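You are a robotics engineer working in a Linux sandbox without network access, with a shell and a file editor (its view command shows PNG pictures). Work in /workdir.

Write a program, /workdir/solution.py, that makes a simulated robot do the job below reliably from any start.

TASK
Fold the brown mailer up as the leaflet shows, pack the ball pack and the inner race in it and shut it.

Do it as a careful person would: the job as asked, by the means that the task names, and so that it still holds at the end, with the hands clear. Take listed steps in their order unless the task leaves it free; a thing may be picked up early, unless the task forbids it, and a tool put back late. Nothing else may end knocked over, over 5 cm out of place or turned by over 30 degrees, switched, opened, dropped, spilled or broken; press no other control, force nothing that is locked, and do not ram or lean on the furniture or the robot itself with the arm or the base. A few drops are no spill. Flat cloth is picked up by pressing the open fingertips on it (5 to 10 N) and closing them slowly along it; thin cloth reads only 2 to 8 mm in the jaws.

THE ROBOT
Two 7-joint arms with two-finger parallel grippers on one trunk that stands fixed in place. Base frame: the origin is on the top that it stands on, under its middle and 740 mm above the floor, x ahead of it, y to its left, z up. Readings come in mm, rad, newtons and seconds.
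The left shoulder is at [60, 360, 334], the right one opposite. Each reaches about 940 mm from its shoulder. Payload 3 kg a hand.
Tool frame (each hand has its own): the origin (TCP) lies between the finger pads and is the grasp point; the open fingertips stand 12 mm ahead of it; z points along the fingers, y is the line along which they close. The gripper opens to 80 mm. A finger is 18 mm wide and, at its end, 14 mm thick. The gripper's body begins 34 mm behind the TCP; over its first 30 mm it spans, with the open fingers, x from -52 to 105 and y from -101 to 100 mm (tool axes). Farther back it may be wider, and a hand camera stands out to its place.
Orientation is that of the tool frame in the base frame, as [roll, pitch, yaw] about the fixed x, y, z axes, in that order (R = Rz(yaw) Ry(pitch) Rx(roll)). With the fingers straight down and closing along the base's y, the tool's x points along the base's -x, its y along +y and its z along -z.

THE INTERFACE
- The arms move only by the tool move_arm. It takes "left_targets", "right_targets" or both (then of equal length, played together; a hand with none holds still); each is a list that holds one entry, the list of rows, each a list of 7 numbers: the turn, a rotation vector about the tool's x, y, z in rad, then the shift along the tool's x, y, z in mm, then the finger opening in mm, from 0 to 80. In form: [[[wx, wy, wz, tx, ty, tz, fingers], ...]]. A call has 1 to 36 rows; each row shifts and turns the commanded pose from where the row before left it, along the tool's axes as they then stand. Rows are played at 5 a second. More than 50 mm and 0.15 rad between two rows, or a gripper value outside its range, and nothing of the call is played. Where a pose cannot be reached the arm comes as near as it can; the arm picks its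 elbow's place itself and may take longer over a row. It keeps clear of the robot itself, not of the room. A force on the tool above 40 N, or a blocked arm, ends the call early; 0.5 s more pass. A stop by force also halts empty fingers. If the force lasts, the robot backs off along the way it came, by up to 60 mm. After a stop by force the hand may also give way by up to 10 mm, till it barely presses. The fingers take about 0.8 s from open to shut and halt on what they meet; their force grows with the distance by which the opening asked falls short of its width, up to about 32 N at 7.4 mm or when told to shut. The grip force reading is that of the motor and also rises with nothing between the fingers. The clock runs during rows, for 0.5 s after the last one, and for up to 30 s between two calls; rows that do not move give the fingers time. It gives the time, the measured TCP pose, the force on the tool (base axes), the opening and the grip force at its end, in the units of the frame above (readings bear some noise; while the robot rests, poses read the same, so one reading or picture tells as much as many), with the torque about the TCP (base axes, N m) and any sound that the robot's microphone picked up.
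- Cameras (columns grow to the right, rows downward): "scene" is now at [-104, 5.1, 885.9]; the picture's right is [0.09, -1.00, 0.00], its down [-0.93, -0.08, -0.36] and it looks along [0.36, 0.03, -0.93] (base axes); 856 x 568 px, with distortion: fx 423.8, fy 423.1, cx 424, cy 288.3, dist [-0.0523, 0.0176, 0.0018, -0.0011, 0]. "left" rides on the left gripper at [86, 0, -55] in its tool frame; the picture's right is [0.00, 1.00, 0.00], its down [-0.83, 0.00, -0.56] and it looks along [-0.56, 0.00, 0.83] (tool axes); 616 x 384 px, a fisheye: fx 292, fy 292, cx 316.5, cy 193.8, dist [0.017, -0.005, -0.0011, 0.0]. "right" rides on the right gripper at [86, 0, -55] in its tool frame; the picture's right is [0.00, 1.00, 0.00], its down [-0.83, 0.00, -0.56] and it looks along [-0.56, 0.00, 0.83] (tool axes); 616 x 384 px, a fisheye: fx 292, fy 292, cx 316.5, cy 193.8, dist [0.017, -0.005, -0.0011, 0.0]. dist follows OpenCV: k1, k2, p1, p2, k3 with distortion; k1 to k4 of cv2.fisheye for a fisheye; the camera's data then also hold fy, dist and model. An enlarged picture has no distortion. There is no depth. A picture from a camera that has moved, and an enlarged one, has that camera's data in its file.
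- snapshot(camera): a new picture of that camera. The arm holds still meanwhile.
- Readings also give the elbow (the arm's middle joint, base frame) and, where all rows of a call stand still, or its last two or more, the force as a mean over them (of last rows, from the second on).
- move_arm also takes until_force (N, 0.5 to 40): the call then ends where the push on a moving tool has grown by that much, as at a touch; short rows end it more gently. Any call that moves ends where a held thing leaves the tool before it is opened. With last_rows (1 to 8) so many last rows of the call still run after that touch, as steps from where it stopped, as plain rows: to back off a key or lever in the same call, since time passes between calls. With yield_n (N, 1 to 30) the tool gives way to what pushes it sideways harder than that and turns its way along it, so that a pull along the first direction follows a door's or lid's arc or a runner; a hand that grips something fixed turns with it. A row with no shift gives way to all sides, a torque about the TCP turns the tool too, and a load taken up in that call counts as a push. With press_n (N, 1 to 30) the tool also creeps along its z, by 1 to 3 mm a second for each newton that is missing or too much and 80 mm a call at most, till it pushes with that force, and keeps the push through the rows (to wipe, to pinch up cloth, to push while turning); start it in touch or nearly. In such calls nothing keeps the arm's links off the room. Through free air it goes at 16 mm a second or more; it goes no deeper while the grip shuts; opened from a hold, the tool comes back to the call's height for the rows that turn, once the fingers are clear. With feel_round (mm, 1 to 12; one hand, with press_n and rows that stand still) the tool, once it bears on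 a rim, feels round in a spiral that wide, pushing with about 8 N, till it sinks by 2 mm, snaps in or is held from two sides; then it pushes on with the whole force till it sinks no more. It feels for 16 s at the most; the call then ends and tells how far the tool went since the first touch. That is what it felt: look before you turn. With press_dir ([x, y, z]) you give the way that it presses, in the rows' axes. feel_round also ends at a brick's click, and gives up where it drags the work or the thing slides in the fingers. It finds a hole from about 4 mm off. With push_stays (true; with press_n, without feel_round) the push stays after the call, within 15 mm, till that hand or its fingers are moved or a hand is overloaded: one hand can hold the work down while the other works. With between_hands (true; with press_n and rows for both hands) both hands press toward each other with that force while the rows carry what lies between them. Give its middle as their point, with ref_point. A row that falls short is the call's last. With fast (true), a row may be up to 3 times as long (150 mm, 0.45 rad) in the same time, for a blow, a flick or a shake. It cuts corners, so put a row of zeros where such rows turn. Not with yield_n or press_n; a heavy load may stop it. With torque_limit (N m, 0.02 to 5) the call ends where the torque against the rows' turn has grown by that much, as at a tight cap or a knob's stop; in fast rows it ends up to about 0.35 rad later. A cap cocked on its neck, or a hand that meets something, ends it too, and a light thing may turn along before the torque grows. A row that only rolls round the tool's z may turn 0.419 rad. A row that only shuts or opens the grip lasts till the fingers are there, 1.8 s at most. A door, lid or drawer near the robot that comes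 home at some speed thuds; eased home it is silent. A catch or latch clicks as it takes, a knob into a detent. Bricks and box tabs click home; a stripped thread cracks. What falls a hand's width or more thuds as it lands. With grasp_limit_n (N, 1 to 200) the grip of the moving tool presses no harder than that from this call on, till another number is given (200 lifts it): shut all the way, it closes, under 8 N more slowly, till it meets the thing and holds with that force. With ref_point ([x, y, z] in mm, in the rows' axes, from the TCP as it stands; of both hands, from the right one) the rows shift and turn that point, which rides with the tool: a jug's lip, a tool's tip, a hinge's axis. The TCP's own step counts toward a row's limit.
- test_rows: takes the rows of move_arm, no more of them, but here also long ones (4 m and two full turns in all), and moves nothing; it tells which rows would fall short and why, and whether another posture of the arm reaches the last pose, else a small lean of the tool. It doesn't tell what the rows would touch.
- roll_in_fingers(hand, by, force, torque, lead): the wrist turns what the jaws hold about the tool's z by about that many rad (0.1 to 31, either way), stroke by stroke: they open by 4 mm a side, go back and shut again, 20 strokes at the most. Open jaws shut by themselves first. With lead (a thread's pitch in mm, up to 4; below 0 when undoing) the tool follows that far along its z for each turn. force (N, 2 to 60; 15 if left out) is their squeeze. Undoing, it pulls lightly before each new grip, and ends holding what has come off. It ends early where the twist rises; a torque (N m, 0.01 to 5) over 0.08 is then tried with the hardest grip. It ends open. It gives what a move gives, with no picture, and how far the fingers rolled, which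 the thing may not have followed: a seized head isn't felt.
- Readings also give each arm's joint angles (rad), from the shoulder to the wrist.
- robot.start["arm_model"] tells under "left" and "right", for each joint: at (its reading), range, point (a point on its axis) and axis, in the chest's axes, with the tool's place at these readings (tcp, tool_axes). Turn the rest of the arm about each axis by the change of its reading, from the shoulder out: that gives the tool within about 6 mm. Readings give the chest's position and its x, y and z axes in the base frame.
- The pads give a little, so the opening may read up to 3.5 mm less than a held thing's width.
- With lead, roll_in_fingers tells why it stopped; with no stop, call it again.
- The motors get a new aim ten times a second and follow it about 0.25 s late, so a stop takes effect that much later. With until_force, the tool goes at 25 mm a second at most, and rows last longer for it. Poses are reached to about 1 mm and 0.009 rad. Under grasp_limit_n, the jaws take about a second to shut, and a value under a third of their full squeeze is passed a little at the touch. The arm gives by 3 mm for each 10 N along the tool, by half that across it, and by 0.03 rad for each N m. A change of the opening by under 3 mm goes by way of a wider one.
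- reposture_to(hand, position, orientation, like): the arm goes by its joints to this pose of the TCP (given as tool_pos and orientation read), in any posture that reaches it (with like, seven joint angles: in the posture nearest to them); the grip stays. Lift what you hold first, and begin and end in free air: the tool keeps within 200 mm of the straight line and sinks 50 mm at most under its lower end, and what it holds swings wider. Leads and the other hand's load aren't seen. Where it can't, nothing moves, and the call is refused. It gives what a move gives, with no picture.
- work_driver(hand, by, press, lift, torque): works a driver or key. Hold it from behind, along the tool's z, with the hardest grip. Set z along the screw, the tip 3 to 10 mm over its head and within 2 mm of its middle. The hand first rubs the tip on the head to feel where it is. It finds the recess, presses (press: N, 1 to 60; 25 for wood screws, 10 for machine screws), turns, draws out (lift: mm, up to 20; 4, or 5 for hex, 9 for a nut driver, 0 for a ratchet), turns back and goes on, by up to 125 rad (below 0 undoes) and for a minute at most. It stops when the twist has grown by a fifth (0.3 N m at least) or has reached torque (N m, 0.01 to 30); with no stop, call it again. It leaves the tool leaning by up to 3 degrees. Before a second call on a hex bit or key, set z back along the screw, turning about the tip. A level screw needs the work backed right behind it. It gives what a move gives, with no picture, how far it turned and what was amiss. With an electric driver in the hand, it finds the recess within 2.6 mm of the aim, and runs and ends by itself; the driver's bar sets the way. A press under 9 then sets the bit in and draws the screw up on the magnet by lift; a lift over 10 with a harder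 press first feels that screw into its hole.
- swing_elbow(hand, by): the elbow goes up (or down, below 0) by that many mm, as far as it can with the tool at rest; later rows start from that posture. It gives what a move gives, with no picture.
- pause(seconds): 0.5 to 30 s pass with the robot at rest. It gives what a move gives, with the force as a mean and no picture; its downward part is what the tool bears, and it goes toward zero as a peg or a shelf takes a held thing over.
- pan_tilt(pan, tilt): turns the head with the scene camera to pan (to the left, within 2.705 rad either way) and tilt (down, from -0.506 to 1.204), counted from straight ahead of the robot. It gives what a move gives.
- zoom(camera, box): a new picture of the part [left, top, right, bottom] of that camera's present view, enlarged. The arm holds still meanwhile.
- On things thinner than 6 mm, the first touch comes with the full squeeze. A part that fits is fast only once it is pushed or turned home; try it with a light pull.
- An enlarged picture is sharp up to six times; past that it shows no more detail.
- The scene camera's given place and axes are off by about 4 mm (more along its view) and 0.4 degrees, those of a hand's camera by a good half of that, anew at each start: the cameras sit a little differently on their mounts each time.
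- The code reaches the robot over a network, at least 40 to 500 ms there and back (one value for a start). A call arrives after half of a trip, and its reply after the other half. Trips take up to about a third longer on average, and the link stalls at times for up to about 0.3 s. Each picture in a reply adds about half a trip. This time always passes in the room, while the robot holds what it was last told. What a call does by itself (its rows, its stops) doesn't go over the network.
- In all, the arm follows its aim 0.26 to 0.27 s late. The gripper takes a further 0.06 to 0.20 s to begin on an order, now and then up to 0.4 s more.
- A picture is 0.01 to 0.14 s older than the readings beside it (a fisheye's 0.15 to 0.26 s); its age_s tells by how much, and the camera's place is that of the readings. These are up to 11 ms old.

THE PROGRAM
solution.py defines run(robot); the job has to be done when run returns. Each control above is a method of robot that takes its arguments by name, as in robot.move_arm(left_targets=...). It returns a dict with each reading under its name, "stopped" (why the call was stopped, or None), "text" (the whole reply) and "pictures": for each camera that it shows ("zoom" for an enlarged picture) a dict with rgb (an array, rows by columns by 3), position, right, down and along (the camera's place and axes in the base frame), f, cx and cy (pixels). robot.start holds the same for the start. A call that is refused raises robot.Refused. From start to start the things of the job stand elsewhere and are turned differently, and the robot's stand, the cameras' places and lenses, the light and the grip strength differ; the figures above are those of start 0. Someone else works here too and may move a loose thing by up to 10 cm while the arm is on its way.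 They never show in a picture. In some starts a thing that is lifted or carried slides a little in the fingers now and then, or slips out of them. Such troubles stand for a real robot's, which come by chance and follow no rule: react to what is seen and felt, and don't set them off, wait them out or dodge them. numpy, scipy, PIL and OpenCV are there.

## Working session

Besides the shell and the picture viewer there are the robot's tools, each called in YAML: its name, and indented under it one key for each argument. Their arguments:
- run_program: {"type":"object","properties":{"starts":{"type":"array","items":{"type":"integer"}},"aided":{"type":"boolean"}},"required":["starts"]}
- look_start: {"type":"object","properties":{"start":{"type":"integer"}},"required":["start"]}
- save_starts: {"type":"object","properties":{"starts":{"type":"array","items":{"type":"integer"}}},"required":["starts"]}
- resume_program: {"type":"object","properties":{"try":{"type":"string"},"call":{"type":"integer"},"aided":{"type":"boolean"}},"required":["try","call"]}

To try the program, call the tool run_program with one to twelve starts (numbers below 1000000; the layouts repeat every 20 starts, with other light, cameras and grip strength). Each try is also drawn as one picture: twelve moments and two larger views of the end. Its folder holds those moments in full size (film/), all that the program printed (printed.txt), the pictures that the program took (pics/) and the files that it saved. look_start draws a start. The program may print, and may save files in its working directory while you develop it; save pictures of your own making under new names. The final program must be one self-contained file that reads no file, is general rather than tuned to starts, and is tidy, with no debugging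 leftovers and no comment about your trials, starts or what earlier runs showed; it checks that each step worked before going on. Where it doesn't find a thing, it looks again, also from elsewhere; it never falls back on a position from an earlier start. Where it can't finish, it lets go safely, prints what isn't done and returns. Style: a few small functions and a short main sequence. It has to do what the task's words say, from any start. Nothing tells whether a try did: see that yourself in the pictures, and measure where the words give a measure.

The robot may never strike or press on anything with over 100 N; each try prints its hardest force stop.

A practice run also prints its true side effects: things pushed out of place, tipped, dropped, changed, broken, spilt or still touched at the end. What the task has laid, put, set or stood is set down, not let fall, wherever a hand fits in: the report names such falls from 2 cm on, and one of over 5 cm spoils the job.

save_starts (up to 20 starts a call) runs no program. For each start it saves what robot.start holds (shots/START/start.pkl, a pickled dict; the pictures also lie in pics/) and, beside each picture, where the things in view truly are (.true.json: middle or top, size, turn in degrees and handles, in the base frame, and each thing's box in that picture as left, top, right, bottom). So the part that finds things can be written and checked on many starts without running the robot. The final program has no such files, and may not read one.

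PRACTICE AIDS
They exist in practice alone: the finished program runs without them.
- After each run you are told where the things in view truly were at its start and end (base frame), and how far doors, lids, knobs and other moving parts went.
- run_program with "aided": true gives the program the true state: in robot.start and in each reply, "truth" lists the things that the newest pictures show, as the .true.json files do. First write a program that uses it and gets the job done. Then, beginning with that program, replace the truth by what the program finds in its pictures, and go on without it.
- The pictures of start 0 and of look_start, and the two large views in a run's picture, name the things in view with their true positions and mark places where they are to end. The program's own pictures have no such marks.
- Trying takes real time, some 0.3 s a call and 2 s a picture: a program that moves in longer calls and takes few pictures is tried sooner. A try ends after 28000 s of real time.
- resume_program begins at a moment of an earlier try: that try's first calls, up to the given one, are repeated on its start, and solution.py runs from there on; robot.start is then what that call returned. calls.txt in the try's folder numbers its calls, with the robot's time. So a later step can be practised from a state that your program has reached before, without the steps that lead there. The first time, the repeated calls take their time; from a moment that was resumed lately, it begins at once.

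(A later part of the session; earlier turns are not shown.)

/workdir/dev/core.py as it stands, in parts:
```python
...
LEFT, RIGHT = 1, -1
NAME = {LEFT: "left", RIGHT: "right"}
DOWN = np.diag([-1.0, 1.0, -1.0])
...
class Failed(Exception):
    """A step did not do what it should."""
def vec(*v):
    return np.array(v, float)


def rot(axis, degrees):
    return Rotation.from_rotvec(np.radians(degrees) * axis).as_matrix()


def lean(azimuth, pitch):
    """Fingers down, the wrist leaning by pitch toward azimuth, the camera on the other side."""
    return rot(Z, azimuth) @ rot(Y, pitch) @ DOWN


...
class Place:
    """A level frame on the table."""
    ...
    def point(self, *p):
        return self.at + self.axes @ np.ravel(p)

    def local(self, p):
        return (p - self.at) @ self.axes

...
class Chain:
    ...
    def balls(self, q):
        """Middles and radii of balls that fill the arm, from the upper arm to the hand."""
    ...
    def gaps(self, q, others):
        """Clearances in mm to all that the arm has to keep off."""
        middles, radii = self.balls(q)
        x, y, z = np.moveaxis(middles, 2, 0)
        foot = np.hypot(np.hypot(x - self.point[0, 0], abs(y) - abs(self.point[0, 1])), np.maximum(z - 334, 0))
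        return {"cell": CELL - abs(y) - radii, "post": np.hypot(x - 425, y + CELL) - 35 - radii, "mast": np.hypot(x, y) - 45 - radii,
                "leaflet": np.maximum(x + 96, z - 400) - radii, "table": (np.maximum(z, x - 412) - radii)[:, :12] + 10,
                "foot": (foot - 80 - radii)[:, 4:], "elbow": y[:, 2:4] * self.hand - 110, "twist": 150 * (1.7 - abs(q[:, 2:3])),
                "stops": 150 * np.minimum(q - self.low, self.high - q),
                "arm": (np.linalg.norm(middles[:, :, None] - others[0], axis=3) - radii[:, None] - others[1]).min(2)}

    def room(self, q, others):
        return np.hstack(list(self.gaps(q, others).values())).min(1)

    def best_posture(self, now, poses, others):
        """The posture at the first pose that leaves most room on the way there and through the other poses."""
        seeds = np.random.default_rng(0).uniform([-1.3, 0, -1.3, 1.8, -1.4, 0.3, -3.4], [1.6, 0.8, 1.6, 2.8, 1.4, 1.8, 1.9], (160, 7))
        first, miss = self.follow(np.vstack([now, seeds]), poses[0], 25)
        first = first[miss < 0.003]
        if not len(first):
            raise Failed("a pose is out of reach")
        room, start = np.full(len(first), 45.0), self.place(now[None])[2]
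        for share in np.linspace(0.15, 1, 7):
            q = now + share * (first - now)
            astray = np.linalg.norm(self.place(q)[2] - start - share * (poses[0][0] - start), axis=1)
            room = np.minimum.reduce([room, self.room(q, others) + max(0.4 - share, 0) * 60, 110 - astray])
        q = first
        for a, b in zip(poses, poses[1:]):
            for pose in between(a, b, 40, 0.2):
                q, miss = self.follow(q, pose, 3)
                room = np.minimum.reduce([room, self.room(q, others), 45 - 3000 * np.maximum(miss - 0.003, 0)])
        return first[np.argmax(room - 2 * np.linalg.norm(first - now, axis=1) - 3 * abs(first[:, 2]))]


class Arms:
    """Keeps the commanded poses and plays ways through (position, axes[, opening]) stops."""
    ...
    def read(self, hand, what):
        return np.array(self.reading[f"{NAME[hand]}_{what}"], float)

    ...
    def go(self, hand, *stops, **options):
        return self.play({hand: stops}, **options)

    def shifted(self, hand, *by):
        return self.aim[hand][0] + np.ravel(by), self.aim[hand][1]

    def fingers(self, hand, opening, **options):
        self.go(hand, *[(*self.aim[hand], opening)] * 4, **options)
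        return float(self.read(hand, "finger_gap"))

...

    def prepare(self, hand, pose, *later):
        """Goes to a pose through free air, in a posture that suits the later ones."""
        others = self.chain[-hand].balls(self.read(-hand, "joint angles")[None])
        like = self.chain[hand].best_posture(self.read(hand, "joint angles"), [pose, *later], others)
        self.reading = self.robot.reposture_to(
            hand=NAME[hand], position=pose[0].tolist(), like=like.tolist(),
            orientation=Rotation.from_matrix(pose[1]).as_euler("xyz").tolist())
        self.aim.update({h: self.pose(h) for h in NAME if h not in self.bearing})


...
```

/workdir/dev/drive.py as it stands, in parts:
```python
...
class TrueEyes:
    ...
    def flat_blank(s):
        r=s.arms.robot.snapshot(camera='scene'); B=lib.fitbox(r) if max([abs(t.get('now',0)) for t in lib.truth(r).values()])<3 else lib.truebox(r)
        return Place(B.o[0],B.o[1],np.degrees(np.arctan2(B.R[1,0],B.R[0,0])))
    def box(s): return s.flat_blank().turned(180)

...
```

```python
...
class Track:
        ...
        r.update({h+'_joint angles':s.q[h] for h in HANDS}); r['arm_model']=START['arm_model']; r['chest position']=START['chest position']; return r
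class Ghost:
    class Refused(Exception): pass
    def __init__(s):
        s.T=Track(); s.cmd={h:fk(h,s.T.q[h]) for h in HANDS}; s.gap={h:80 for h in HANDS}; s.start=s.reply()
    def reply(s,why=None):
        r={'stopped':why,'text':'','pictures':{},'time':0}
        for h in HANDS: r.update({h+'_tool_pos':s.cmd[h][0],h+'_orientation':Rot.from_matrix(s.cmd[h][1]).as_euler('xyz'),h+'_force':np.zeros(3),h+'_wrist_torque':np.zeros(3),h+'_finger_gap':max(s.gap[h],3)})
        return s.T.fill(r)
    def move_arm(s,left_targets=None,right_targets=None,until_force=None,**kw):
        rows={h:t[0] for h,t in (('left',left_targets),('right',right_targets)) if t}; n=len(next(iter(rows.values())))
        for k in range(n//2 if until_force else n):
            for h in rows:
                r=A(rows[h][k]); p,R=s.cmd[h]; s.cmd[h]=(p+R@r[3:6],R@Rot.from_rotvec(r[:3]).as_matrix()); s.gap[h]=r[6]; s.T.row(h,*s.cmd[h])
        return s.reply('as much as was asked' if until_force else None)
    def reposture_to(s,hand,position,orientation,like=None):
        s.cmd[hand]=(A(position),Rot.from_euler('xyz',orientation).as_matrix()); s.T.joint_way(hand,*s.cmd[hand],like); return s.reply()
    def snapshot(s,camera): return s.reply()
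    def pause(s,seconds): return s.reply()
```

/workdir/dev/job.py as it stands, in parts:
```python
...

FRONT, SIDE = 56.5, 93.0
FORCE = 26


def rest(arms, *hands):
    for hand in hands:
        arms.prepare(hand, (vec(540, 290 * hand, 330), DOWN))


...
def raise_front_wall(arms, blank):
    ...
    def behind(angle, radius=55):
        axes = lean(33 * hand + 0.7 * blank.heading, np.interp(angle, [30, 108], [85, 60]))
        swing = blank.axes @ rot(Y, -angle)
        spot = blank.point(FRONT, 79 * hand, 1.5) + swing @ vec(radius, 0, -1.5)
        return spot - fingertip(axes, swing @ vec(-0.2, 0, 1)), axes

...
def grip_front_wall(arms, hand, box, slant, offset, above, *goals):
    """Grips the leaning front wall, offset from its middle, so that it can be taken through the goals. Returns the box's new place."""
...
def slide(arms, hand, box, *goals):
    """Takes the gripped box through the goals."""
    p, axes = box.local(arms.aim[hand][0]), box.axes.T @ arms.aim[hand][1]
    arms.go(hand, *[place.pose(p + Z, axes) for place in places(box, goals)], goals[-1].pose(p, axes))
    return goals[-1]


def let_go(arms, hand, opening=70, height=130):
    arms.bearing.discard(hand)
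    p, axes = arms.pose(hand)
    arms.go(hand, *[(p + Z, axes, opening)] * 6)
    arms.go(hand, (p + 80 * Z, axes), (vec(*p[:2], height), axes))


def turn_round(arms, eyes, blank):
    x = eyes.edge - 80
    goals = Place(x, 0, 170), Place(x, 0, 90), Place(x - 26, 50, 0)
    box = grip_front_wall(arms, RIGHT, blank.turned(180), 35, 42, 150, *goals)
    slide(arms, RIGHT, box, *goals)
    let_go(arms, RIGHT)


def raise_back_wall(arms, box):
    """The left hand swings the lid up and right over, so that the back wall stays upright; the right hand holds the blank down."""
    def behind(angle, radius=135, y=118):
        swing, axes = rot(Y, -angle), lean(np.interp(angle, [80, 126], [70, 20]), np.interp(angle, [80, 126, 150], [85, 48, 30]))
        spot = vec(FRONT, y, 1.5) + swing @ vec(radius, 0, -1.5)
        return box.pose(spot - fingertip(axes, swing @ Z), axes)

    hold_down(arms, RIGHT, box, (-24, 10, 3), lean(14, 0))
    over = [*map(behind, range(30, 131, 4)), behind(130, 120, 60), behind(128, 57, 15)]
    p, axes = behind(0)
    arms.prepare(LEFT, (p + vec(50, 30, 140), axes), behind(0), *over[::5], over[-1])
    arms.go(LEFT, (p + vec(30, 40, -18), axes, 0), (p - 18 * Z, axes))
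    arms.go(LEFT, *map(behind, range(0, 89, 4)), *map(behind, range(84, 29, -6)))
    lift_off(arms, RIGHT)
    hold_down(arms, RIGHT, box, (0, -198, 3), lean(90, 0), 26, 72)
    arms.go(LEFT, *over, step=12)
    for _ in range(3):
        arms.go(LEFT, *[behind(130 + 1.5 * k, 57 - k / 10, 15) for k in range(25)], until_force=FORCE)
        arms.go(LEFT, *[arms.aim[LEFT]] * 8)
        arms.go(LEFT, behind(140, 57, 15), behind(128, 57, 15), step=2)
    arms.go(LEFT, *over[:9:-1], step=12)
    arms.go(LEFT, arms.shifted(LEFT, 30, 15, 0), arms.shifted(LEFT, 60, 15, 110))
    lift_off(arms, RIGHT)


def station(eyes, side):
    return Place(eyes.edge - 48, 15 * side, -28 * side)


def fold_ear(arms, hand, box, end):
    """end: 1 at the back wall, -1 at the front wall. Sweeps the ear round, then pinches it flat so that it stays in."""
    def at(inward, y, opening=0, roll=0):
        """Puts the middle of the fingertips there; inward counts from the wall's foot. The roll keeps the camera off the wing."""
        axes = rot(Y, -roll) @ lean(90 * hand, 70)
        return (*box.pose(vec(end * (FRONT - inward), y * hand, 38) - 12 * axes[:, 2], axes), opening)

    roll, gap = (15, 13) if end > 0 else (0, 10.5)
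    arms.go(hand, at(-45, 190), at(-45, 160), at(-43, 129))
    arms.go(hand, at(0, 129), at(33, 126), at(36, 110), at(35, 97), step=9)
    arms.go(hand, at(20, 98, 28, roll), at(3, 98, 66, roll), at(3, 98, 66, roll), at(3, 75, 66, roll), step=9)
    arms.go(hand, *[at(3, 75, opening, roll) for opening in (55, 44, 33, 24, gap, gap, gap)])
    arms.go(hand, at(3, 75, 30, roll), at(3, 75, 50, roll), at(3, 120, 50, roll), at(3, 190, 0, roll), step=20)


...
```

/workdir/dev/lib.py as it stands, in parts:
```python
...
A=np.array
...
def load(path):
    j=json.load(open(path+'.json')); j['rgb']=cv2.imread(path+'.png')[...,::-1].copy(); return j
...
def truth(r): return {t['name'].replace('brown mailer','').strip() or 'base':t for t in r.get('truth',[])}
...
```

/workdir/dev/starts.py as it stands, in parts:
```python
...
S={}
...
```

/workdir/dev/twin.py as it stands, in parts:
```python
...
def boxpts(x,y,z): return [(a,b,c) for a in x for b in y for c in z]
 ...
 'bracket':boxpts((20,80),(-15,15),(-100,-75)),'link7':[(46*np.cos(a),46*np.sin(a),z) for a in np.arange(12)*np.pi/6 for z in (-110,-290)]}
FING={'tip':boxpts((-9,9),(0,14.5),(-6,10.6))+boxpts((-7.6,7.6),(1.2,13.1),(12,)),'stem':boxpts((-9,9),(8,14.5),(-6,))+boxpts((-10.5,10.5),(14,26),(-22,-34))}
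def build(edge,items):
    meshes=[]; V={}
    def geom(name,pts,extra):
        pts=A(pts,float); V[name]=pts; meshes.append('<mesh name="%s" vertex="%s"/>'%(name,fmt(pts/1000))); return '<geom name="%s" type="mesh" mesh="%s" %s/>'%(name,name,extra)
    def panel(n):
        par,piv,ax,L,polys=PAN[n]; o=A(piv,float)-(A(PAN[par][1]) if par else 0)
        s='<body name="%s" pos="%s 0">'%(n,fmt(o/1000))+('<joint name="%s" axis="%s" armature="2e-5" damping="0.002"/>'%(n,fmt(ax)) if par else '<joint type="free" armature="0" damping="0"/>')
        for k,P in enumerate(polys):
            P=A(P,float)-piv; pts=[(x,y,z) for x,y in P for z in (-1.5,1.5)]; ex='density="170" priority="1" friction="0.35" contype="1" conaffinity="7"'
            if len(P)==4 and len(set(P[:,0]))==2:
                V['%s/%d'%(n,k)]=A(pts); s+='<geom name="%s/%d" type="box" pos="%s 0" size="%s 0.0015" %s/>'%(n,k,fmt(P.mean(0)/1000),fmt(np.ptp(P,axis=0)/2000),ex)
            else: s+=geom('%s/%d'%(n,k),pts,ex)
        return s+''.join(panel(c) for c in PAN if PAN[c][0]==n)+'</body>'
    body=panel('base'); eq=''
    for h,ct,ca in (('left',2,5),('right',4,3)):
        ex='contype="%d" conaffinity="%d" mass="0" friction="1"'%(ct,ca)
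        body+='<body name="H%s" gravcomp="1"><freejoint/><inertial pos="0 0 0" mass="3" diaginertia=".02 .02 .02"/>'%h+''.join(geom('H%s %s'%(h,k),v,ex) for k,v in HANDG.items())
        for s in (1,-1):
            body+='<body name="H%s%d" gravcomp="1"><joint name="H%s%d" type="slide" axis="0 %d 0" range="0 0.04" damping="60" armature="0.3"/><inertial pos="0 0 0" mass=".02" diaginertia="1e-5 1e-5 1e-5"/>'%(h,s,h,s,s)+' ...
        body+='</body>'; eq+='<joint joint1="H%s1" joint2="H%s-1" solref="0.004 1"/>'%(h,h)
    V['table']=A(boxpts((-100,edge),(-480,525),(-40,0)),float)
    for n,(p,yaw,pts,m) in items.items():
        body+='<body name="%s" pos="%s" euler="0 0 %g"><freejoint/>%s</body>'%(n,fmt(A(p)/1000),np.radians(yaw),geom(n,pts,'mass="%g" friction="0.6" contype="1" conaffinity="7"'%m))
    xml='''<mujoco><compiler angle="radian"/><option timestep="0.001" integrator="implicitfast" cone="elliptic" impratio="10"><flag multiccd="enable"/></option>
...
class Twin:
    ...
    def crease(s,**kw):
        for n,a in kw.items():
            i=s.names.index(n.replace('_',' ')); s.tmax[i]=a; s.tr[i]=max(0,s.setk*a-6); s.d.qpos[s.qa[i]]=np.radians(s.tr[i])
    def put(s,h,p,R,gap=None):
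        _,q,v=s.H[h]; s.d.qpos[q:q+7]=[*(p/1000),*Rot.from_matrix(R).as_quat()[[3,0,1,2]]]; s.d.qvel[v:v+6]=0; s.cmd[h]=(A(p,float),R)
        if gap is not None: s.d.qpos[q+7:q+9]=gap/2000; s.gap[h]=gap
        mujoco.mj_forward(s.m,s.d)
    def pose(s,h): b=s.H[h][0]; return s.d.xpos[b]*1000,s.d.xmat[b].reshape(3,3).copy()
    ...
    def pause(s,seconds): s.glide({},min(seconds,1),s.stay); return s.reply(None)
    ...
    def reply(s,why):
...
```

View /workdir/pics/m.png

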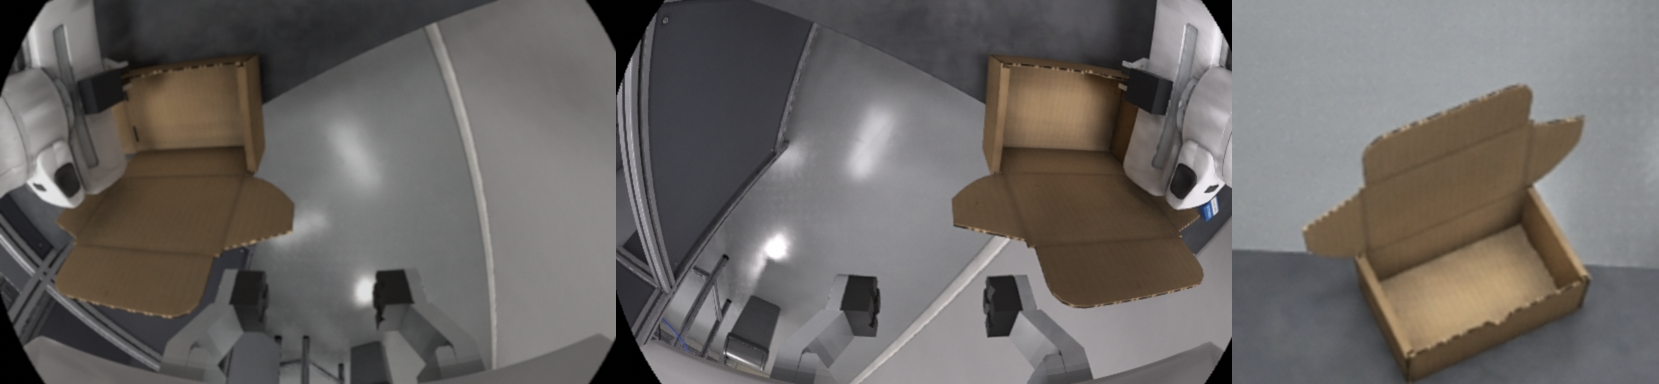

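```bash
cd /workdir; cat dev/starts.py | head -30; python - <<'E'
import json,glob
for s in range(20):
    T={}
    for f in sorted(glob.glob(f'shots/{s}/pics/*.true.json')):
        j=json.load(open(f)); j=j if isinstance(j,list) else j.get('things',j)
        for t in j: T[t['name']]=t
    o=[s]
    for n in ('brown mailer','ball pack','inner race'):
        t=T.get(n); o.append((t['centre'][:2],round(t['yaw'])) if t else None)
    print(*o)
    if s==0: print(T['ball pack'],T['inner race'],[k for k in T if 'mailer' not in k])
E
sed -n 150,200p dev/twin.py
```

```text
import json
from core import *
S={}
for i in range(20):
    T={t['name']:t for t in json.load(open(f'/workdir/shots/{i}/pics/000_scene.true.json'))['things']}
    for c in ('left','right'):
        for t in json.load(open(f'/workdir/shots/{i}/pics/000_{c}.true.json'))['things']: T.setdefault(t['name'],t)
    b=T['brown mailer']; S[i]=(Place(*b['centre'][:2],b['yaw']-90),T.get('ball pack'),T.get('inner race'))
if __name__=='__main__':
    for i,(b,p,r) in S.items():
        s=1 if b.heading>0 else -1
        print(i,b.at[:2],b.heading,'push',b.point(-60,180*s,0)[:2].round(),'pack',p and (p['centre'][:2],p['yaw']),p and b.local(vec(*p['centre']))[:2].round(),'race',r and r['centre'][:2],r and b.local(vec(*r['centre']))[:2].round())
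0 ([230.0, -18.0], 71) ([259.0, 381.0], 33) ([225.0, -296.0], 119)
{'name': 'ball pack', 'centre': [259.0, 381.0, 10.0], 'size': [54.0, 38.0, 19.0], 'yaw': 33.0, 'tilt': 0, 'foot_top_z': [0.0, 19.0], 'box': [258, 248, 284, 277]} {'name': 'inner race', 'centre': [225.0, -296.0, 10.0], 'size': [45.0, 45.0, 20.0], 'yaw': 119.0, 'tilt': 0, 'foot_top_z': [0.0, 20.0], 'box': [561, 292, 583, 312]} ['ball pack', 'inner race']
1 ([269.0, -26.0], 76) ([263.0, 397.0], -130) ([340.0, -283.0], -85)
2 ([220.0, -15.0], 74) ([350.0, 248.0], -62) ([230.0, -305.0], -42)
3 ([206.0, 7.0], 107) ([224.0, 314.0], 16) ([174.0, -260.0], -65)
4 ([226.0, -12.0], 105) ([299.0, 316.0], -109) ([210.0, -295.0], 20)
5 ([198.0, -24.0], 118) ([225.0, 319.0], 93) ([224.0, -289.0], 145)
6 ([247.0, 30.0], 111) ([303.0, 393.0], -104) ([257.0, -361.0], -69)
7 ([190.0, -7.0], 113) ([231.0, 354.0], -44) ([334.0, -313.0], -21)
8 ([188.0, 30.0], 62) ([277.0, 322.0], 111) ([209.0, -305.0], -118)
9 ([245.0, -39.0], 103) ([217.0, 333.0], -98) ([203.0, -343.0], -4)
10 ([232.0, 9.0], 88) ([139.0, 246.0], -54) ([69.0, -221.0], -97)
11 ([220.0, 6.0], 57) ([324.0, 324.0], -73) ([231.0, -346.0], 41)
12 ([259.0, 31.0], 110) ([259.0, 460.0], 168) ([346.0, -238.0], -148)
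13 ([273.0, 32.0], 60) ([209.0, 303.0], 99) ([228.0, -326.0], -150)
14 ([283.0, 30.0], 103) ([303.0, 345.0], -136) ([331.0, -247.0], -95)
15 ([248.0, 32.0], 101) ([333.0, 278.0], -158) ([329.0, -415.0], -174)
16 ([255.0, -12.0], 109) ([311.0, 333.0], -178) ([190.0, -293.0], -161)
17 ([219.0, 48.0], 101) ([262.0, 327.0], 59) ([288.0, -286.0], 51)
18 ([253.0, -37.0], 63) ([246.0, 388.0], -157) ([314.0, -338.0], -6)
19 ([217.0, 11.0], 114) ([342.0, 243.0], 98) ([302.0, -336.0], 26)
        if new: print('  [hits]',where(),*new)
        return s.T.fill(r)
    def snap(s):
        s.frames.append((s.d.time,{n:(s.d.xmat[b].reshape(3,3)@v.T).T+s.d.xpos[b]*1000 for n,v in s.V.items() for b in [s.m.geom(n).bodyid[0]]}))
    def state(s): return pickle.dumps((s.d.qpos.copy(),s.tmax,s.tr,s.cmd,s.gap,s.lim,s.stay,s.lock,s.T.q))
    def restore(s,b):
        q,s.tmax,s.tr,s.cmd,s.gap,s.lim,s.stay,s.lock,s.T.q=pickle.loads(b); s.d.qpos[:len(q)]=q; s.d.qvel[:]=0; mujoco.mj_forward(s.m,s.d); s.start=s.reply(None)
def draw(fr,az,el,c,W=400,H=330,sc=0.8):
    t,G=fr; a,e=np.radians([az,el]); v=A([np.cos(e)*np.cos(a),np.cos(e)*np.sin(a),np.sin(e)]); r=A([-np.sin(a),np.cos(a),0]); u=np.cross(v,r)
    img=np.full((H,W,3),235,np.uint8); zb=np.full((H,W),-1e9,np.float32); yy,xx=np.mgrid[:H,:W]
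    for n,P in G.items():
        col=(90,90,95) if n=='table' else (120,160,230) if n.startswith('Hl') else (120,210,140) if n.startswith('Hr') else (230,120,80) if 'ear' in n or 'wing' in n else (215,175,115) if '/' in n else (200,60,200)
        Q=np.c_[(P-c)@r*sc+W/2,H/2-(P-c)@u*sc,(P-c)@v]; hull=ConvexHull(P)
        for f,q in zip(hull.simplices,hull.equations):
            if q[:3]@v<=1e-3: continue
            mk=np.zeros((H,W),np.uint8); cv2.fillConvexPoly(mk,np.round(Q[f,:2]*16).astype(np.int32),1,shift=4); mk=mk>0
            if not mk.any(): continue
            try: k=np.linalg.solve(np.c_[Q[f,:2],np.ones(3)],Q[f,2])
            except Exception: continue
            z=np.clip(k[0]*xx[mk]+k[1]*yy[mk]+k[2],Q[f,2].min(),Q[f,2].max()); w=z>zb[mk]; iy,ix=yy[mk][w],xx[mk][w]; zb[iy,ix]=z[w]; img[iy,ix]=A(col)*(0.62+0.38*(q[:3]@unit(v+0.6*u+0.5*r)))
    im=Image.fromarray(img); ImageDraw.Draw(im).text((3,3),'%.1f'%t,fill='red'); return im
def sheet(frames,views,c,n=8,cols=4,out='/workdir/pics/t.png',**kw):
    idx=np.unique(np.linspace(0,len(frames)-1,n).round().astype(int)); ims=[draw(frames[i],*v,A(c,float),**kw) for v in views for i in idx]; w,h=ims[0].size
    S=Image.new('RGB',(w*cols,h*((len(ims)+cols-1)//cols)))
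    for k,im in enumerate(ims): S.paste(im,(k%cols*w,k//cols*h))
    S.save(out)
if __name__=='__main__':
    import time
    T=Twin(); T.crease(front_wall=140,back_wall=140); t=time.time(); r=T.pause(1); print(time.time()-t,angles(r)); T.snap(); t=time.time(); sheet(T.frames,[(30,30),(90,10)],[300,0,100],sc=0.5); print(time.time()-t)
```

```bash
cd /workdir/dev; cp job.py job_v3.py
python - <<'E'
s=open('job.py').read()
s=s.replace("FRONT, SIDE = 56.5, 93.0\nFORCE = 26\n","FRONT, SIDE, HEIGHT, LID = 56.5, 93.0, 66.5, 110.5\n")
a=s.index("    for _ in range(3):\n        arms.go(LEFT, *[behind(130"); b=s.index("    arms.go(LEFT, *over[:9:-1]")
s=s[:a]+"""    flat = [behind(130 + 1.5 * k, 57 - k / 10, 15) for k in range(25)]
    arms.go(LEFT, *flat, *flat[-1:] * 11)
    arms.go(LEFT, behind(140, 57, 15), behind(128, 57, 15), step=2)
"""+s[b:]
a=s.index("def fold_ear(")
s=s[:a]+'''def fold_flap(arms, hand, box, end, crease, height, roll, gap):
    """Sweeps an ear or a wing round, then pinches it back on its panel so that it stays in. end: 1 at the back, -1 at the front."""
    def at(inward, y, opening=0, roll=0):
        """Puts the middle of the fingertips there, counted from the crease."""
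        axes = rot(Y, -roll) @ lean(90 * hand, 70)
        return (*box.pose(vec(end * (FRONT - inward), (crease + y) * hand, height) - 12 * axes[:, 2], axes), opening)

    arms.go(hand, at(-52, 100), at(-52, 70), at(-50, 40))
    arms.go(hand, at(0, 40), at(33, 37), at(36, 20), at(35, 8), step=9)
    arms.go(hand, at(20, 8, 28, roll), at(3, 8, 66, roll), at(3, 8, 66, roll), at(3, -14.5, 66, roll), step=9)
    arms.go(hand, *[at(3, -14.5, opening, roll) for opening in (55, 44, 33, 24, gap, gap, gap)])
    arms.go(hand, at(3, -14.5, 30, roll), at(3, -14.5, 50, roll), at(3, 30, 50, roll), at(3, 100, 0, roll), step=20)


def fold_ears(arms, hand, box):
    arms.prepare(hand, *[box.pose(p, lean(90 * hand, 70)) for p in ((-70, 215 * hand, 150), (-55, 85 * hand, 43), (105, 140 * hand, 43))])
    fold_flap(arms, hand, box, -1, 89.5, 38, 0, 10.5)
    fold_flap(arms, hand, box, 1, 89.5, 38, 15, 13)
    arms.go(hand, arms.shifted(hand, 0, 0, 90))


def fold_wing(arms, hand, box):
    arms.prepare(hand, *[box.pose(p, lean(90 * hand, 70)) for p in ((105, 215 * hand, 190), (105, 135 * hand, 126), (20, 80 * hand, 126))])
    fold_flap(arms, hand, box, 1, 82.5, 122, 0, 5)
    arms.go(hand, arms.shifted(hand, 0, 0, 70))


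def straddle(hand, box, y, z, tilt=0, opening=80):
    """The pose over a side wall that puts the middle of the inner fingertip at y, z."""
    axes = rot(X, -hand * tilt) @ DOWN
    return (*box.pose(vec(-6, y * hand, z) - axes @ vec(0, -(7 + opening / 2) * hand, 12), axes), opening)


def raise_side(arms, hand, box):
    def at(*where):
        return straddle(hand, box, *where)

    def under(angle):
        spot = vec(0, SIDE, 1.5) + rot(X, angle) @ vec(0, np.interp(angle, [30, 90], [123, 112]), -9)
        return at(*spot[1:], np.interp(angle, [0, 50, 95], [50, 50, 0]), np.interp(angle, [50, 90], [0, 80]))

    arms.prepare(hand, at(270, 110, 50, 0), at(250, -20, 50, 0), under(0), under(45), under(90), at(50, 80), at(76, 32, 0, 11))
    arms.go(hand, at(250, -20, 50, 0), at(217, -20, 50, 0), at(217, -14, 50, 0))
    arms.go(hand, *map(under, range(-4, 96, 4)))


def roll_in(arms, hand, box):
    def at(*where):
        return straddle(hand, box, *where)

    arms.go(hand, at(85, 113), at(70, 105), at(58, 92), at(52, 78), at(50, 64), at(52, 50, 0, 70), at(54, 36, -2, 52), at(57, 26, -4, 36), step=7)
    arms.go(hand, at(66, 26, -4, 23), at(74, 26, -4, 14), at(80, 26, -4, 7), step=2)
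    arms.go(hand, *[at(80, 26, -4, 0)] * 4)
    arms.go(hand, at(79, 26, 0, 6.5), at(79, 16, 0, 6.5), step=1)
    arms.fingers(hand, 0)
    arms.fingers(hand, 24)
    arms.go(hand, at(62, 32, 0, 40), at(62, 32, 0, 40), at(62, 130, 0, 40), at(130, 260, 0, 40))


def on_lid(box, angle, along, out, turn, facing):
    """A point of the lid, closed by angle, and the axes of a hand that closes across the lid's crease, turned forward by turn."""
    return box.pose(vec(FRONT, 0, HEIGHT) + rot(Y, -angle) @ vec(out, 0, along), rot(Y, -turn) @ lean(90 * facing, 0))


def crease_tuck(arms, hand, box, facing):
    """Grips the upright tuck and bends it forward."""
    way = [on_lid(box, 0, LID + 48 * np.cos(a), -48 * np.sin(a), np.degrees(a), facing) for a in np.radians(np.linspace(0, 88, 15))]
    p, axes = way[0]
    arms.prepare(hand, (p + 70 * Z, axes), *way[::7], on_lid(box, 0, LID + 10, -110, 88, facing))
    arms.go(hand, (p + 40 * Z, axes, 50), (p, axes))
    if not 0.5 < arms.fingers(hand, 0) < 6:
        raise Failed("the tuck is not in the fingers")
    arms.go(hand, *way, *way[-1:] * 3, *way[-2:6:-1])
    arms.fingers(hand, 40)
    arms.go(hand, arms.shifted(hand, -60 * arms.aim[hand][1][:, 2]))


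def shut_lid(arms, hand, box, facing):
    """Takes the tuck's crease between the fingers, leads the tuck in behind the front wall and pushes the lid home."""
    def at(angle, along, out, opening, turn=None):
        """Puts the inner edge of the rear fingertip there."""
        p, axes = on_lid(box, angle, along, out, angle if turn is None else turn, facing)
        return p - axes @ vec(0, -opening / 2 * facing, 12), axes, opening

    wedge = [at(0, 160, 18, 52), at(0, 138, 16, 57), at(0, 115, 10, 50), at(0, 102, 3, 36), at(0, 96, 1.5, 30)]
    swing = [at(angle, 96, 1.5, 30) for angle in range(4, 65, 4)]
    home = [at(64 + k / 2, 96, 1.5, 30, 64 - 4 * k) for k in range(1, 17)] + [at(angle, 96, 1.5, 30, 0) for angle in range(74, 93)]
    arms.prepare(hand, at(0, 215, 18, 52), wedge[-1], swing[7], swing[-1], home[-1])
    arms.go(hand, at(0, 180, 18, 52))
    for way in wedge, swing, home:
        arms.go(hand, *way, step=7)
    arms.go(hand, arms.shifted(hand, 0, 0, 15), step=3)
    arms.go(hand, arms.shifted(hand, 0, 0, 170))
'''
open('job.py','w').write(s)
s=open('twin.py').read()
s=s.replace("FING={'tip':","FING={'tippad':boxpts((-8.5,8.5),(-0.15,1.5),(-5.5,10.4)),'tip':")
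s=s.replace("A(v)*[1,s,1],ex) for k,v in FING.items())","A(v)*[1,s,1],ex+(' priority=\"2\"' if 'pad' in k else '')) for k,v in FING.items())")
s=s.replace("    def put(s,h","""    def formed(s,wings=0):
        s.crease(front_wall=160,back_wall=160)
        for n in ('left','right'):
            s.crease(**{n+'_front_ear':160,n+'_back_ear':160,n+'_lid_wing':wings}); s.lock[n]=0
            for w in (' outer wall',' wall top',' inner wall',' front ear',' back ear'): s.d.qpos[s.qa[s.names.index(n+w)]]=np.pi/2
        for w in ('front wall','back wall'): s.d.qpos[s.qa[s.names.index(w)]]=np.pi/2
        mujoco.mj_forward(s.m,s.d); s.pause(0.3); s.start=s.reply(None)
    def put(s,h""")
open('twin.py','w').write(s)
E
cat > g8.py <<'E'
from drive import *
from ghost import Ghost,Track
Track.quiet=True
for pl in [(300,0,0),(320,0,28),(320,0,-28),(320,40,60),(320,60,90),(320,0,90),(320,60,120),(320,0,-60)]:
  for hand in (RIGHT,):
   for facing in (1,-1):
    G=Ghost(); arms=Arms(G); rest(arms,LEFT,RIGHT); b=Place(*pl)
    try: crease_tuck(arms,hand,b,facing); shut_lid(arms,hand,b,facing); rest(arms,hand)
    except Failed as e: print(e)
    print(pl,hand,facing,G.T.worst)
E
python g8.py
```

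```text
(300, 0, 0) -1 1 {'r mast': (-51, 'shut_lid:241')}
(300, 0, 0) -1 -1 {'r stops': (-28, 'crease_tuc:219'), 'r mast': (-51, 'shut_lid:241')}
(320, 0, 28) -1 1 {'r cell': (-66, 'shut_lid:243'), 'r twist': (-55, 'shut_lid:243')}
(320, 0, 28) -1 -1 {'r cell': (-64, 'shut_lid:243'), 'r stops': (-58, 'crease_tuc:220'), 'r twist': (-57, 'shut_lid:243')}
(320, 0, -28) -1 1 {'r mast': (0, 'shut_lid:241'), 'r twist': (-44, 'shut_lid:243'), 'r cell': (-10, 'shut_lid:243')}
(320, 0, -28) -1 -1 {'r mast': (1, 'shut_lid:241'), 'r stops': (2, 'shut_lid:238'), 'r twist': (-38, 'shut_lid:243'), 'r cell': (-17, 'shut_lid:243')}
(320, 40, 60) -1 1 {'r leaflet': (-37, 'shut_lid:241'), 'r mast': (-55, 'shut_lid:241'), 'r elbow': (4, 'shut_lid:241'), 'r twist': (-39, 'shut_lid:241'), 'r stops': (-89, 'crease_tuc:223')}
(320, 40, 60) -1 -1 {'r leaflet': (-49, 'shut_lid:241'), 'r mast': (-64, 'shut_lid:241'), 'r elbow': (-1, 'shut_lid:241'), 'r twist': (-40, 'shut_lid:241'), 'r stops': (-94, 'crease_tuc:223')}
(320, 60, 90) -1 1 {'r stops': (-33, 'crease_tuc:223'), 'r cell': (-29, 'crease_tuc:225'), 'r post': (-9, 'shut_lid:241'), 'r twist': (-1, 'crease_tuc:225')}
(320, 60, 90) -1 -1 {'r cell': (-1, 'rest:8')}
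(320, 0, 90) -1 1 {'r twist': (-86, 'shut_lid:243'), 'r cell': (-92, 'crease_tuc:225'), 'r stops': (-32, 'crease_tuc:223'), 'r post': (-14, 'crease_tuc:223')}
(320, 0, 90) -1 -1 {}
(320, 60, 120) -1 1 {'r stops': (-98, 'crease_tuc:223'), 'r cell': (-42, 'shut_lid:241'), 'r post': (-4, 'shut_lid:241')}
(320, 60, 120) -1 -1 {}
(320, 0, -60) -1 1 {'r twist': (-27, 'shut_lid:243')}
(320, 0, -60) -1 -1 {'r twist': (-27, 'shut_lid:243')}
```

```bash
cd /workdir/dev; python - <<'E'
s=open('core.py').read()
s=s.replace('''        """The posture at the first pose that leaves most room on the way there and through the other poses."""''','''        """The posture at the first pose that leaves most room on the way there and through the other poses, and that room."""''')
s=s.replace('''        if not len(first):
            raise Failed("a pose is out of reach")
''','''        if not len(first):
            return None, -np.inf
''')
s=s.replace('''        return first[np.argmax(room - 2 * np.linalg.norm(first - now, axis=1) - 3 * abs(first[:, 2]))]''','''        best = np.argmax(room - 2 * np.linalg.norm(first - now, axis=1) - 3 * abs(first[:, 2]))
        return first[best], room[best]''')
s=s.replace('''    def prepare(self, hand, pose, *later):
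        """Goes to a pose through free air, in a posture that suits the later ones."""
        others = self.chain[-hand].balls(self.read(-hand, "joint angles")[None])
        like = self.chain[hand].best_posture(self.read(hand, "joint angles"), [pose, *later], others)
''','''    def plan(self, hand, poses):
        others = self.chain[-hand].balls(self.read(-hand, "joint angles")[None])
        return self.chain[hand].best_posture(self.read(hand, "joint angles"), poses, others)

    def prepare(self, hand, pose, *later):
        """Goes to a pose through free air, in a posture that suits the later ones."""
        like, _ = self.plan(hand, [pose, *later])
        if like is None:
            raise Failed("a pose is out of reach")
''')
open('core.py','w').write(s)
s=open('job.py').read()
s=s.replace('''def on_lid(''','''def way_into_box(box, item, axes, side):
    """From above the item to its grip, low over the table to the box, over the side wall and down."""
    grip = item.point(0, 0, 9) - 12 * axes[:, 2]
    carry = [box.pose((-10, y * side, z), DOWN) for y, z in ((250, 45), (150, 103), (27, 103), (27, 37))]
    return [(grip + 130 * Z, axes), (grip, axes), (grip + 22 * Z, axes), *carry]


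def choose_grip(arms, item, turns, way):
    """The hand and the axes, as upright as may be, that leave the arm room enough along a way."""
    tried = []
    for pitch in 0, 15, -15, 30:
        for hand in NAME:
            for turn in turns:
                axes = lean(item.heading + turn, pitch)
                tried.append((arms.plan(hand, way(axes))[1] - abs(pitch) / 3, len(tried), hand, axes))
        if max(tried)[0] > 12:
            break
    return max(tried)[2:]


def pack(arms, eyes, box, name):
    item = eyes.item(name)
    side = np.sign(box.local(item.at)[1])
    hand, axes = choose_grip(arms, item, range(0, 360, 90), lambda axes: way_into_box(box, item, axes, side))
    way = way_into_box(box, item, axes, side)
    arms.prepare(hand, *way)
    arms.go(hand, (way[1][0] + 50 * Z, axes, 80), way[1], way[1])
    width = arms.fingers(hand, 0)
    if width < 25:
        raise Failed(f"the {name} is not in the fingers")
    arms.go(hand, *way[2:-1], (way[-1][0] + 10 * Z, way[-1][1]), step=25)
    arms.go(hand, way[-1], step=3)
    arms.fingers(hand, width + 8)
    arms.go(hand, arms.shifted(hand, 0, 0, 90), box.pose((-20, 0, 290), DOWN))
    rest(arms, hand)


def on_lid(''')
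open('job.py','w').write(s)
s=open('drive.py').read()
s=s.replace("    def box(s): return","""    def item(s,name):
        t=lib.truth(s.arms.robot.snapshot(camera='scene'))[name]; return Place(*t['centre'][:2],t['yaw'])
    def box(s): return""")
open('drive.py','w').write(s)
open('stages.py','w').write('''from drive import *
def angle(arms,name,default=-1): return lib.truth(arms.robot.snapshot(camera='scene')).get(name,{}).get('now',default)
def walls(arms,eyes):
    rest(arms,LEFT,RIGHT)
    raise_front_wall(arms,eyes.flat_blank()); turn_round(arms,eyes,eyes.flat_blank())
    raise_back_wall(arms,eyes.box()); rest(arms,LEFT,RIGHT)
def leave(arms,hand,box):
    let_go(arms,hand,40,130); R=arms.aim[hand][1]; arms.go(hand,(box.point(-56,-40*hand,265),R),(box.point(60,0,320),R)); rest(arms,hand)
def side(arms,eyes,hand,slant,*then):
    here=station(eyes,hand)
    slide(arms,-hand,grip_front_wall(arms,-hand,eyes.box(),slant,66,235,here,*then),here); eyes.box()
    fold_ears(arms,hand,here); raise_side(arms,hand,here)
    roll_in(arms,hand,here); arms.robot.snapshot(camera=NAME[hand]); rest(arms,hand)
    leave(arms,-hand,slide(arms,-hand,here,*then) if then else here)
def wing(arms,eyes,hand,*then):
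    here=station(eyes,hand)
    slide(arms,-hand,grip_front_wall(arms,-hand,eyes.box(),0,40,235,here,*then),here); eyes.box()
    fold_wing(arms,hand,here); rest(arms,hand)
    leave(arms,-hand,slide(arms,-hand,here,*then) if then else here)
def packing(arms,eyes):
    for name in 'inner race','ball pack': pack(arms,eyes,eyes.box(),name)
def closing(arms,eyes):
    crease_tuck(arms,RIGHT,eyes.box(),-1); rest(arms,RIGHT); shut_lid(arms,RIGHT,eyes.box(),-1); rest(arms,RIGHT)
PACK=Place(300,0,0); SHUT=Place(300,0,90)
''')
E
cat > g9.py <<'E'
from stages import *
from ghost import Ghost,Track
from starts import S
import time
Track.quiet=True
class E:
    edge=400
    def item(n): return Place(*E.t['centre'][:2],E.t['yaw'])
cg=job.choose_grip
def spy(*a):
    r=cg(*a); E.c=(r[0],round(np.degrees(np.arccos(-r[1][2,2]))),round(np.degrees(np.arctan2(-r[1][1,0],-r[1][0,0])))); return r
job.choose_grip=spy
for i in map(int,sys.argv[1:]):
  for t in S[i][1:]:
    if not t: continue
    G=Ghost(); arms=Arms(G); rest(arms,LEFT,RIGHT); E.t=t; t0=time.time()
    try: pack(arms,E,PACK,t['name'])
    except Failed as e: print(e)
    print(i,t['centre'][:2],E.c,G.T.worst,'%.0fs'%(time.time()-t0),flush=True)
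E
sed -i "s/s.gap\[h\],3)})/s.gap[h],s.thick)})/; s/^class Ghost:/class Ghost:\n    thick=3/" ghost.py; sed -i 's/^Track.quiet=True/Track.quiet=True; Ghost.thick=40/' g9.py
export OMP_NUM_THREADS=1; python g9.py 0 1 2 3 5 6 > /tmp/a.txt 2>&1 & python g9.py 10 12 13 15 18 19 > /tmp/b.txt 2>&1; wait; cat /tmp/a.txt /tmp/b.txt
```

```text
0 [259.0, 381.0] (-1, 15, 123) {'r arm': (10, 'pack:235'), 'r elbow': (-7, 'pack:236'), 'r cell': (-51, 'pack:243'), 'r twist': (-55, 'pack:243')} 25s
/workdir/dev/g9.py:11: RuntimeWarning: invalid value encountered in arccos
  r=cg(*a); E.c=(r[0],round(np.degrees(np.arccos(-r[1][2,2]))),round(np.degrees(np.arctan2(-r[1][1,0],-r[1][0,0])))); return r
Traceback (most recent call last):
  File "/workdir/dev/g9.py", line 17, in <module>
    try: pack(arms,E,PACK,t['name'])
         ~~~~^^^^^^^^^^^^^^^^^^^^^^^
  File "/workdir/dev/job.py", line 233, in pack
    hand, axes = choose_grip(arms, item, range(0, 360, 90), lambda axes: way_into_box(box, item, axes, side))
                 ~~~~~~~~~~~^^^^^^^^^^^^^^^^^^^^^^^^^^^^^^^^^^^^^^^^^^^^^^^^^^^^^^^^^^^^^^^^^^^^^^^^^^^^^^^^^
  File "/workdir/dev/g9.py", line 11, in spy
    r=cg(*a); E.c=(r[0],round(np.degrees(np.arccos(-r[1][2,2]))),round(np.degrees(np.arctan2(-r[1][1,0],-r[1][0,0])))); return r
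                        ~~~~~^^^^^^^^^^^^^^^^^^^^^^^^^^^^^^^^^^^
ValueError: cannot convert float NaN to integer
10 [139.0, 246.0] (-1, 0, 126) {'r foot': (7, 'pack:240'), 'r elbow': (-8, 'pack:240')} 26s
10 [69.0, -221.0] (1, 0, -97) {'l foot': (-14, 'pack:240'), 'l elbow': (-28, 'pack:240')} 26s
/workdir/dev/g9.py:11: RuntimeWarning: invalid value encountered in arccos
  r=cg(*a); E.c=(r[0],round(np.degrees(np.arccos(-r[1][2,2]))),round(np.degrees(np.arctan2(-r[1][1,0],-r[1][0,0])))); return r
Traceback (most recent call last):
  File "/workdir/dev/g9.py", line 17, in <module>
    try: pack(arms,E,PACK,t['name'])
         ~~~~^^^^^^^^^^^^^^^^^^^^^^^
  File "/workdir/dev/job.py", line 233, in pack
    hand, axes = choose_grip(arms, item, range(0, 360, 90), lambda axes: way_into_box(box, item, axes, side))
                 ~~~~~~~~~~~^^^^^^^^^^^^^^^^^^^^^^^^^^^^^^^^^^^^^^^^^^^^^^^^^^^^^^^^^^^^^^^^^^^^^^^^^^^^^^^^^
  File "/workdir/dev/g9.py", line 11, in spy
    r=cg(*a); E.c=(r[0],round(np.degrees(np.arccos(-r[1][2,2]))),round(np.degrees(np.arctan2(-r[1][1,0],-r[1][0,0])))); return r
                        ~~~~~^^^^^^^^^^^^^^^^^^^^^^^^^^^^^^^^^^^
ValueError: cannot convert float NaN to integer
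```

```bash
cd /workdir/dev; python - <<'E'
s=open('core.py').read()
s=s.replace('"elbow": y[:, 2:4] * self.hand - 110,','"elbow": y[:, 2:4] * self.hand - np.minimum(110, y[:, 14:15] * self.hand + 220),')
open('core.py','w').write(s)
s=open('job.py').read()
s=s.replace('''def way_into_box(box, item, axes, side):
    """From above the item to its grip, low over the table to the box, over the side wall and down."""
    grip = item.point(0, 0, 9) - 12 * axes[:, 2]
    carry = [box.pose((-10, y * side, z), DOWN) for y, z in ((250, 45), (150, 103), (27, 103), (27, 37))]
    return [(grip + 130 * Z, axes), (grip, axes), (grip + 22 * Z, axes), *carry]
''','''def way_out(box, hand, axes):
    """From just over the walls up and over the open lid."""
    return [(box.point(-50, -40 * hand, 265), axes), (box.point(60, 0, 320), axes)]


def way_into_box(box, item, hand, axes):
    """From above the item to its grip, low over the table to the box, over the side wall, down and out again."""
    grip, side = item.point(0, 0, 9) - 12 * axes[:, 2], np.sign(box.local(item.at)[1])
    carry = [box.pose((-10, y * side, z), DOWN) for y, z in ((250, 45), (150, 103), (27, 103), (27, 47), (27, 37), (27, 110))]
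    return [(grip + 130 * Z, axes), (grip, axes), (grip + 22 * Z, axes), *carry, *way_out(box, hand, carry[0][1])]
''')
s=s.replace("arms.plan(hand, way(axes))","arms.plan(hand, way(hand, axes))")
a=s.index("    side = np.sign(box.local(item.at)[1])\n    hand"); b=s.index("    arms.prepare(hand, *way)\n    arms.go(hand, (way[1][0]")
s=s[:a]+'''    hand, axes = choose_grip(arms, item, range(0, 360, 90), lambda *grip: way_into_box(box, item, *grip))
    way = way_into_box(box, item, hand, axes)
'''+s[b:]
s=s.replace('''    arms.go(hand, *way[2:-1], (way[-1][0] + 10 * Z, way[-1][1]), step=25)
    arms.go(hand, way[-1], step=3)
    arms.fingers(hand, width + 8)
    arms.go(hand, arms.shifted(hand, 0, 0, 90), box.pose((-20, 0, 290), DOWN))
''','''    arms.go(hand, *way[2:7], step=25)
    arms.go(hand, way[7], step=3)
    arms.fingers(hand, width + 8)
    arms.go(hand, *way[8:])
''')
open('job.py','w').write(s)
s=open('stages.py').read()
s=s.replace("R=arms.aim[hand][1]; arms.go(hand,(box.point(-56,-40*hand,265),R),(box.point(60,0,320),R));","arms.go(hand,*way_out(box,hand,arms.aim[hand][1]));")
open('stages.py','w').write(s)
E
sed -i 's/np.arccos(-r\[1\]\[2,2\])/np.arccos(min(1,-r[1][2,2]))/' g9.py
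export OMP_NUM_THREADS=1; python g9.py 0 2 3 5 6 8 > /tmp/a.txt 2>&1 & python g9.py 10 12 13 15 18 19 > /tmp/b.txt 2>&1; wait; cat /tmp/a.txt /tmp/b.txt
```

```text
0 [259.0, 381.0] (-1, 0, 123) {'r arm': (-13, 'pack:239'), 'r mast': (-2, 'pack:247')} 27s
0 [225.0, -296.0] (1, 0, -151) {} 26s
2 [350.0, 248.0] (-1, 0, 118) {} 7s
2 [230.0, -305.0] (1, 0, -132) {} 29s
3 [224.0, 314.0] (-1, 0, 106) {'r foot': (5, 'pack:239'), 'r mast': (9, 'pack:247')} 32s
3 [174.0, -260.0] (1, 0, -155) {} 32s
5 [225.0, 319.0] (-1, 0, 93) {'r foot': (-7, 'pack:239')} 31s
5 [224.0, -289.0] (1, 0, -125) {} 30s
6 [303.0, 393.0] (1, 15, -14) {'l stops': (-9, 'pack:244'), 'l cell': (12, 'pack:240')} 30s
6 [257.0, -361.0] (1, 0, -159) {'l arm': (2, 'pack:239')} 32s
8 [277.0, 322.0] (-1, 0, 111) {'r arm': (12, 'pack:239'), 'r mast': (8, 'pack:247')} 36s
8 [209.0, -305.0] (1, 0, -118) {'l foot': (8, 'pack:244')} 33s
10 [139.0, 246.0] (-1, 0, 126) {'r foot': (7, 'pack:244')} 29s
10 [69.0, -221.0] (1, 0, -97) {'l mast': (-27, 'pack:240'), 'l foot': (-14, 'pack:244')} 24s
12 [259.0, 460.0] (1, 0, 168) {'l leaflet': (11, 'pack:239'), 'l stops': (-27, 'pack:239'), 'l cell': (-59, 'pack:240'), 'l foot': (-31, 'pack:244'), 'l elbow': (-6, 'pack:239'), 'l mast': (3, 'pack:239')} 20s
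12 [346.0, -238.0] (1, 0, -148) {} 9s
13 [209.0, 303.0] (-1, 0, 99) {'r foot': (-6, 'pack:239')} 28s
13 [228.0, -326.0] (1, 0, -150) {} 28s
15 [333.0, 278.0] (-1, 0, 22) {'r arm': (12, 'pack:239')} 10s
15 [329.0, -415.0] (-1, 0, 6) {'r post': (13, 'pack:239'), 'r stops': (-14, 'pack:244')} 25s
18 [246.0, 388.0] (-1, 0, 113) {'r arm': (-15, 'pack:239'), 'r foot': (7, 'pack:240'), 'r mast': (-4, 'pack:247')} 23s
18 [314.0, -338.0] (1, 0, -96) {'l arm': (-14, 'pack:239')} 20s
19 [342.0, 243.0] (-1, 0, 98) {} 7s
19 [302.0, -336.0] (1, 0, -154) {'l arm': (-8, 'pack:239')} 25s
```

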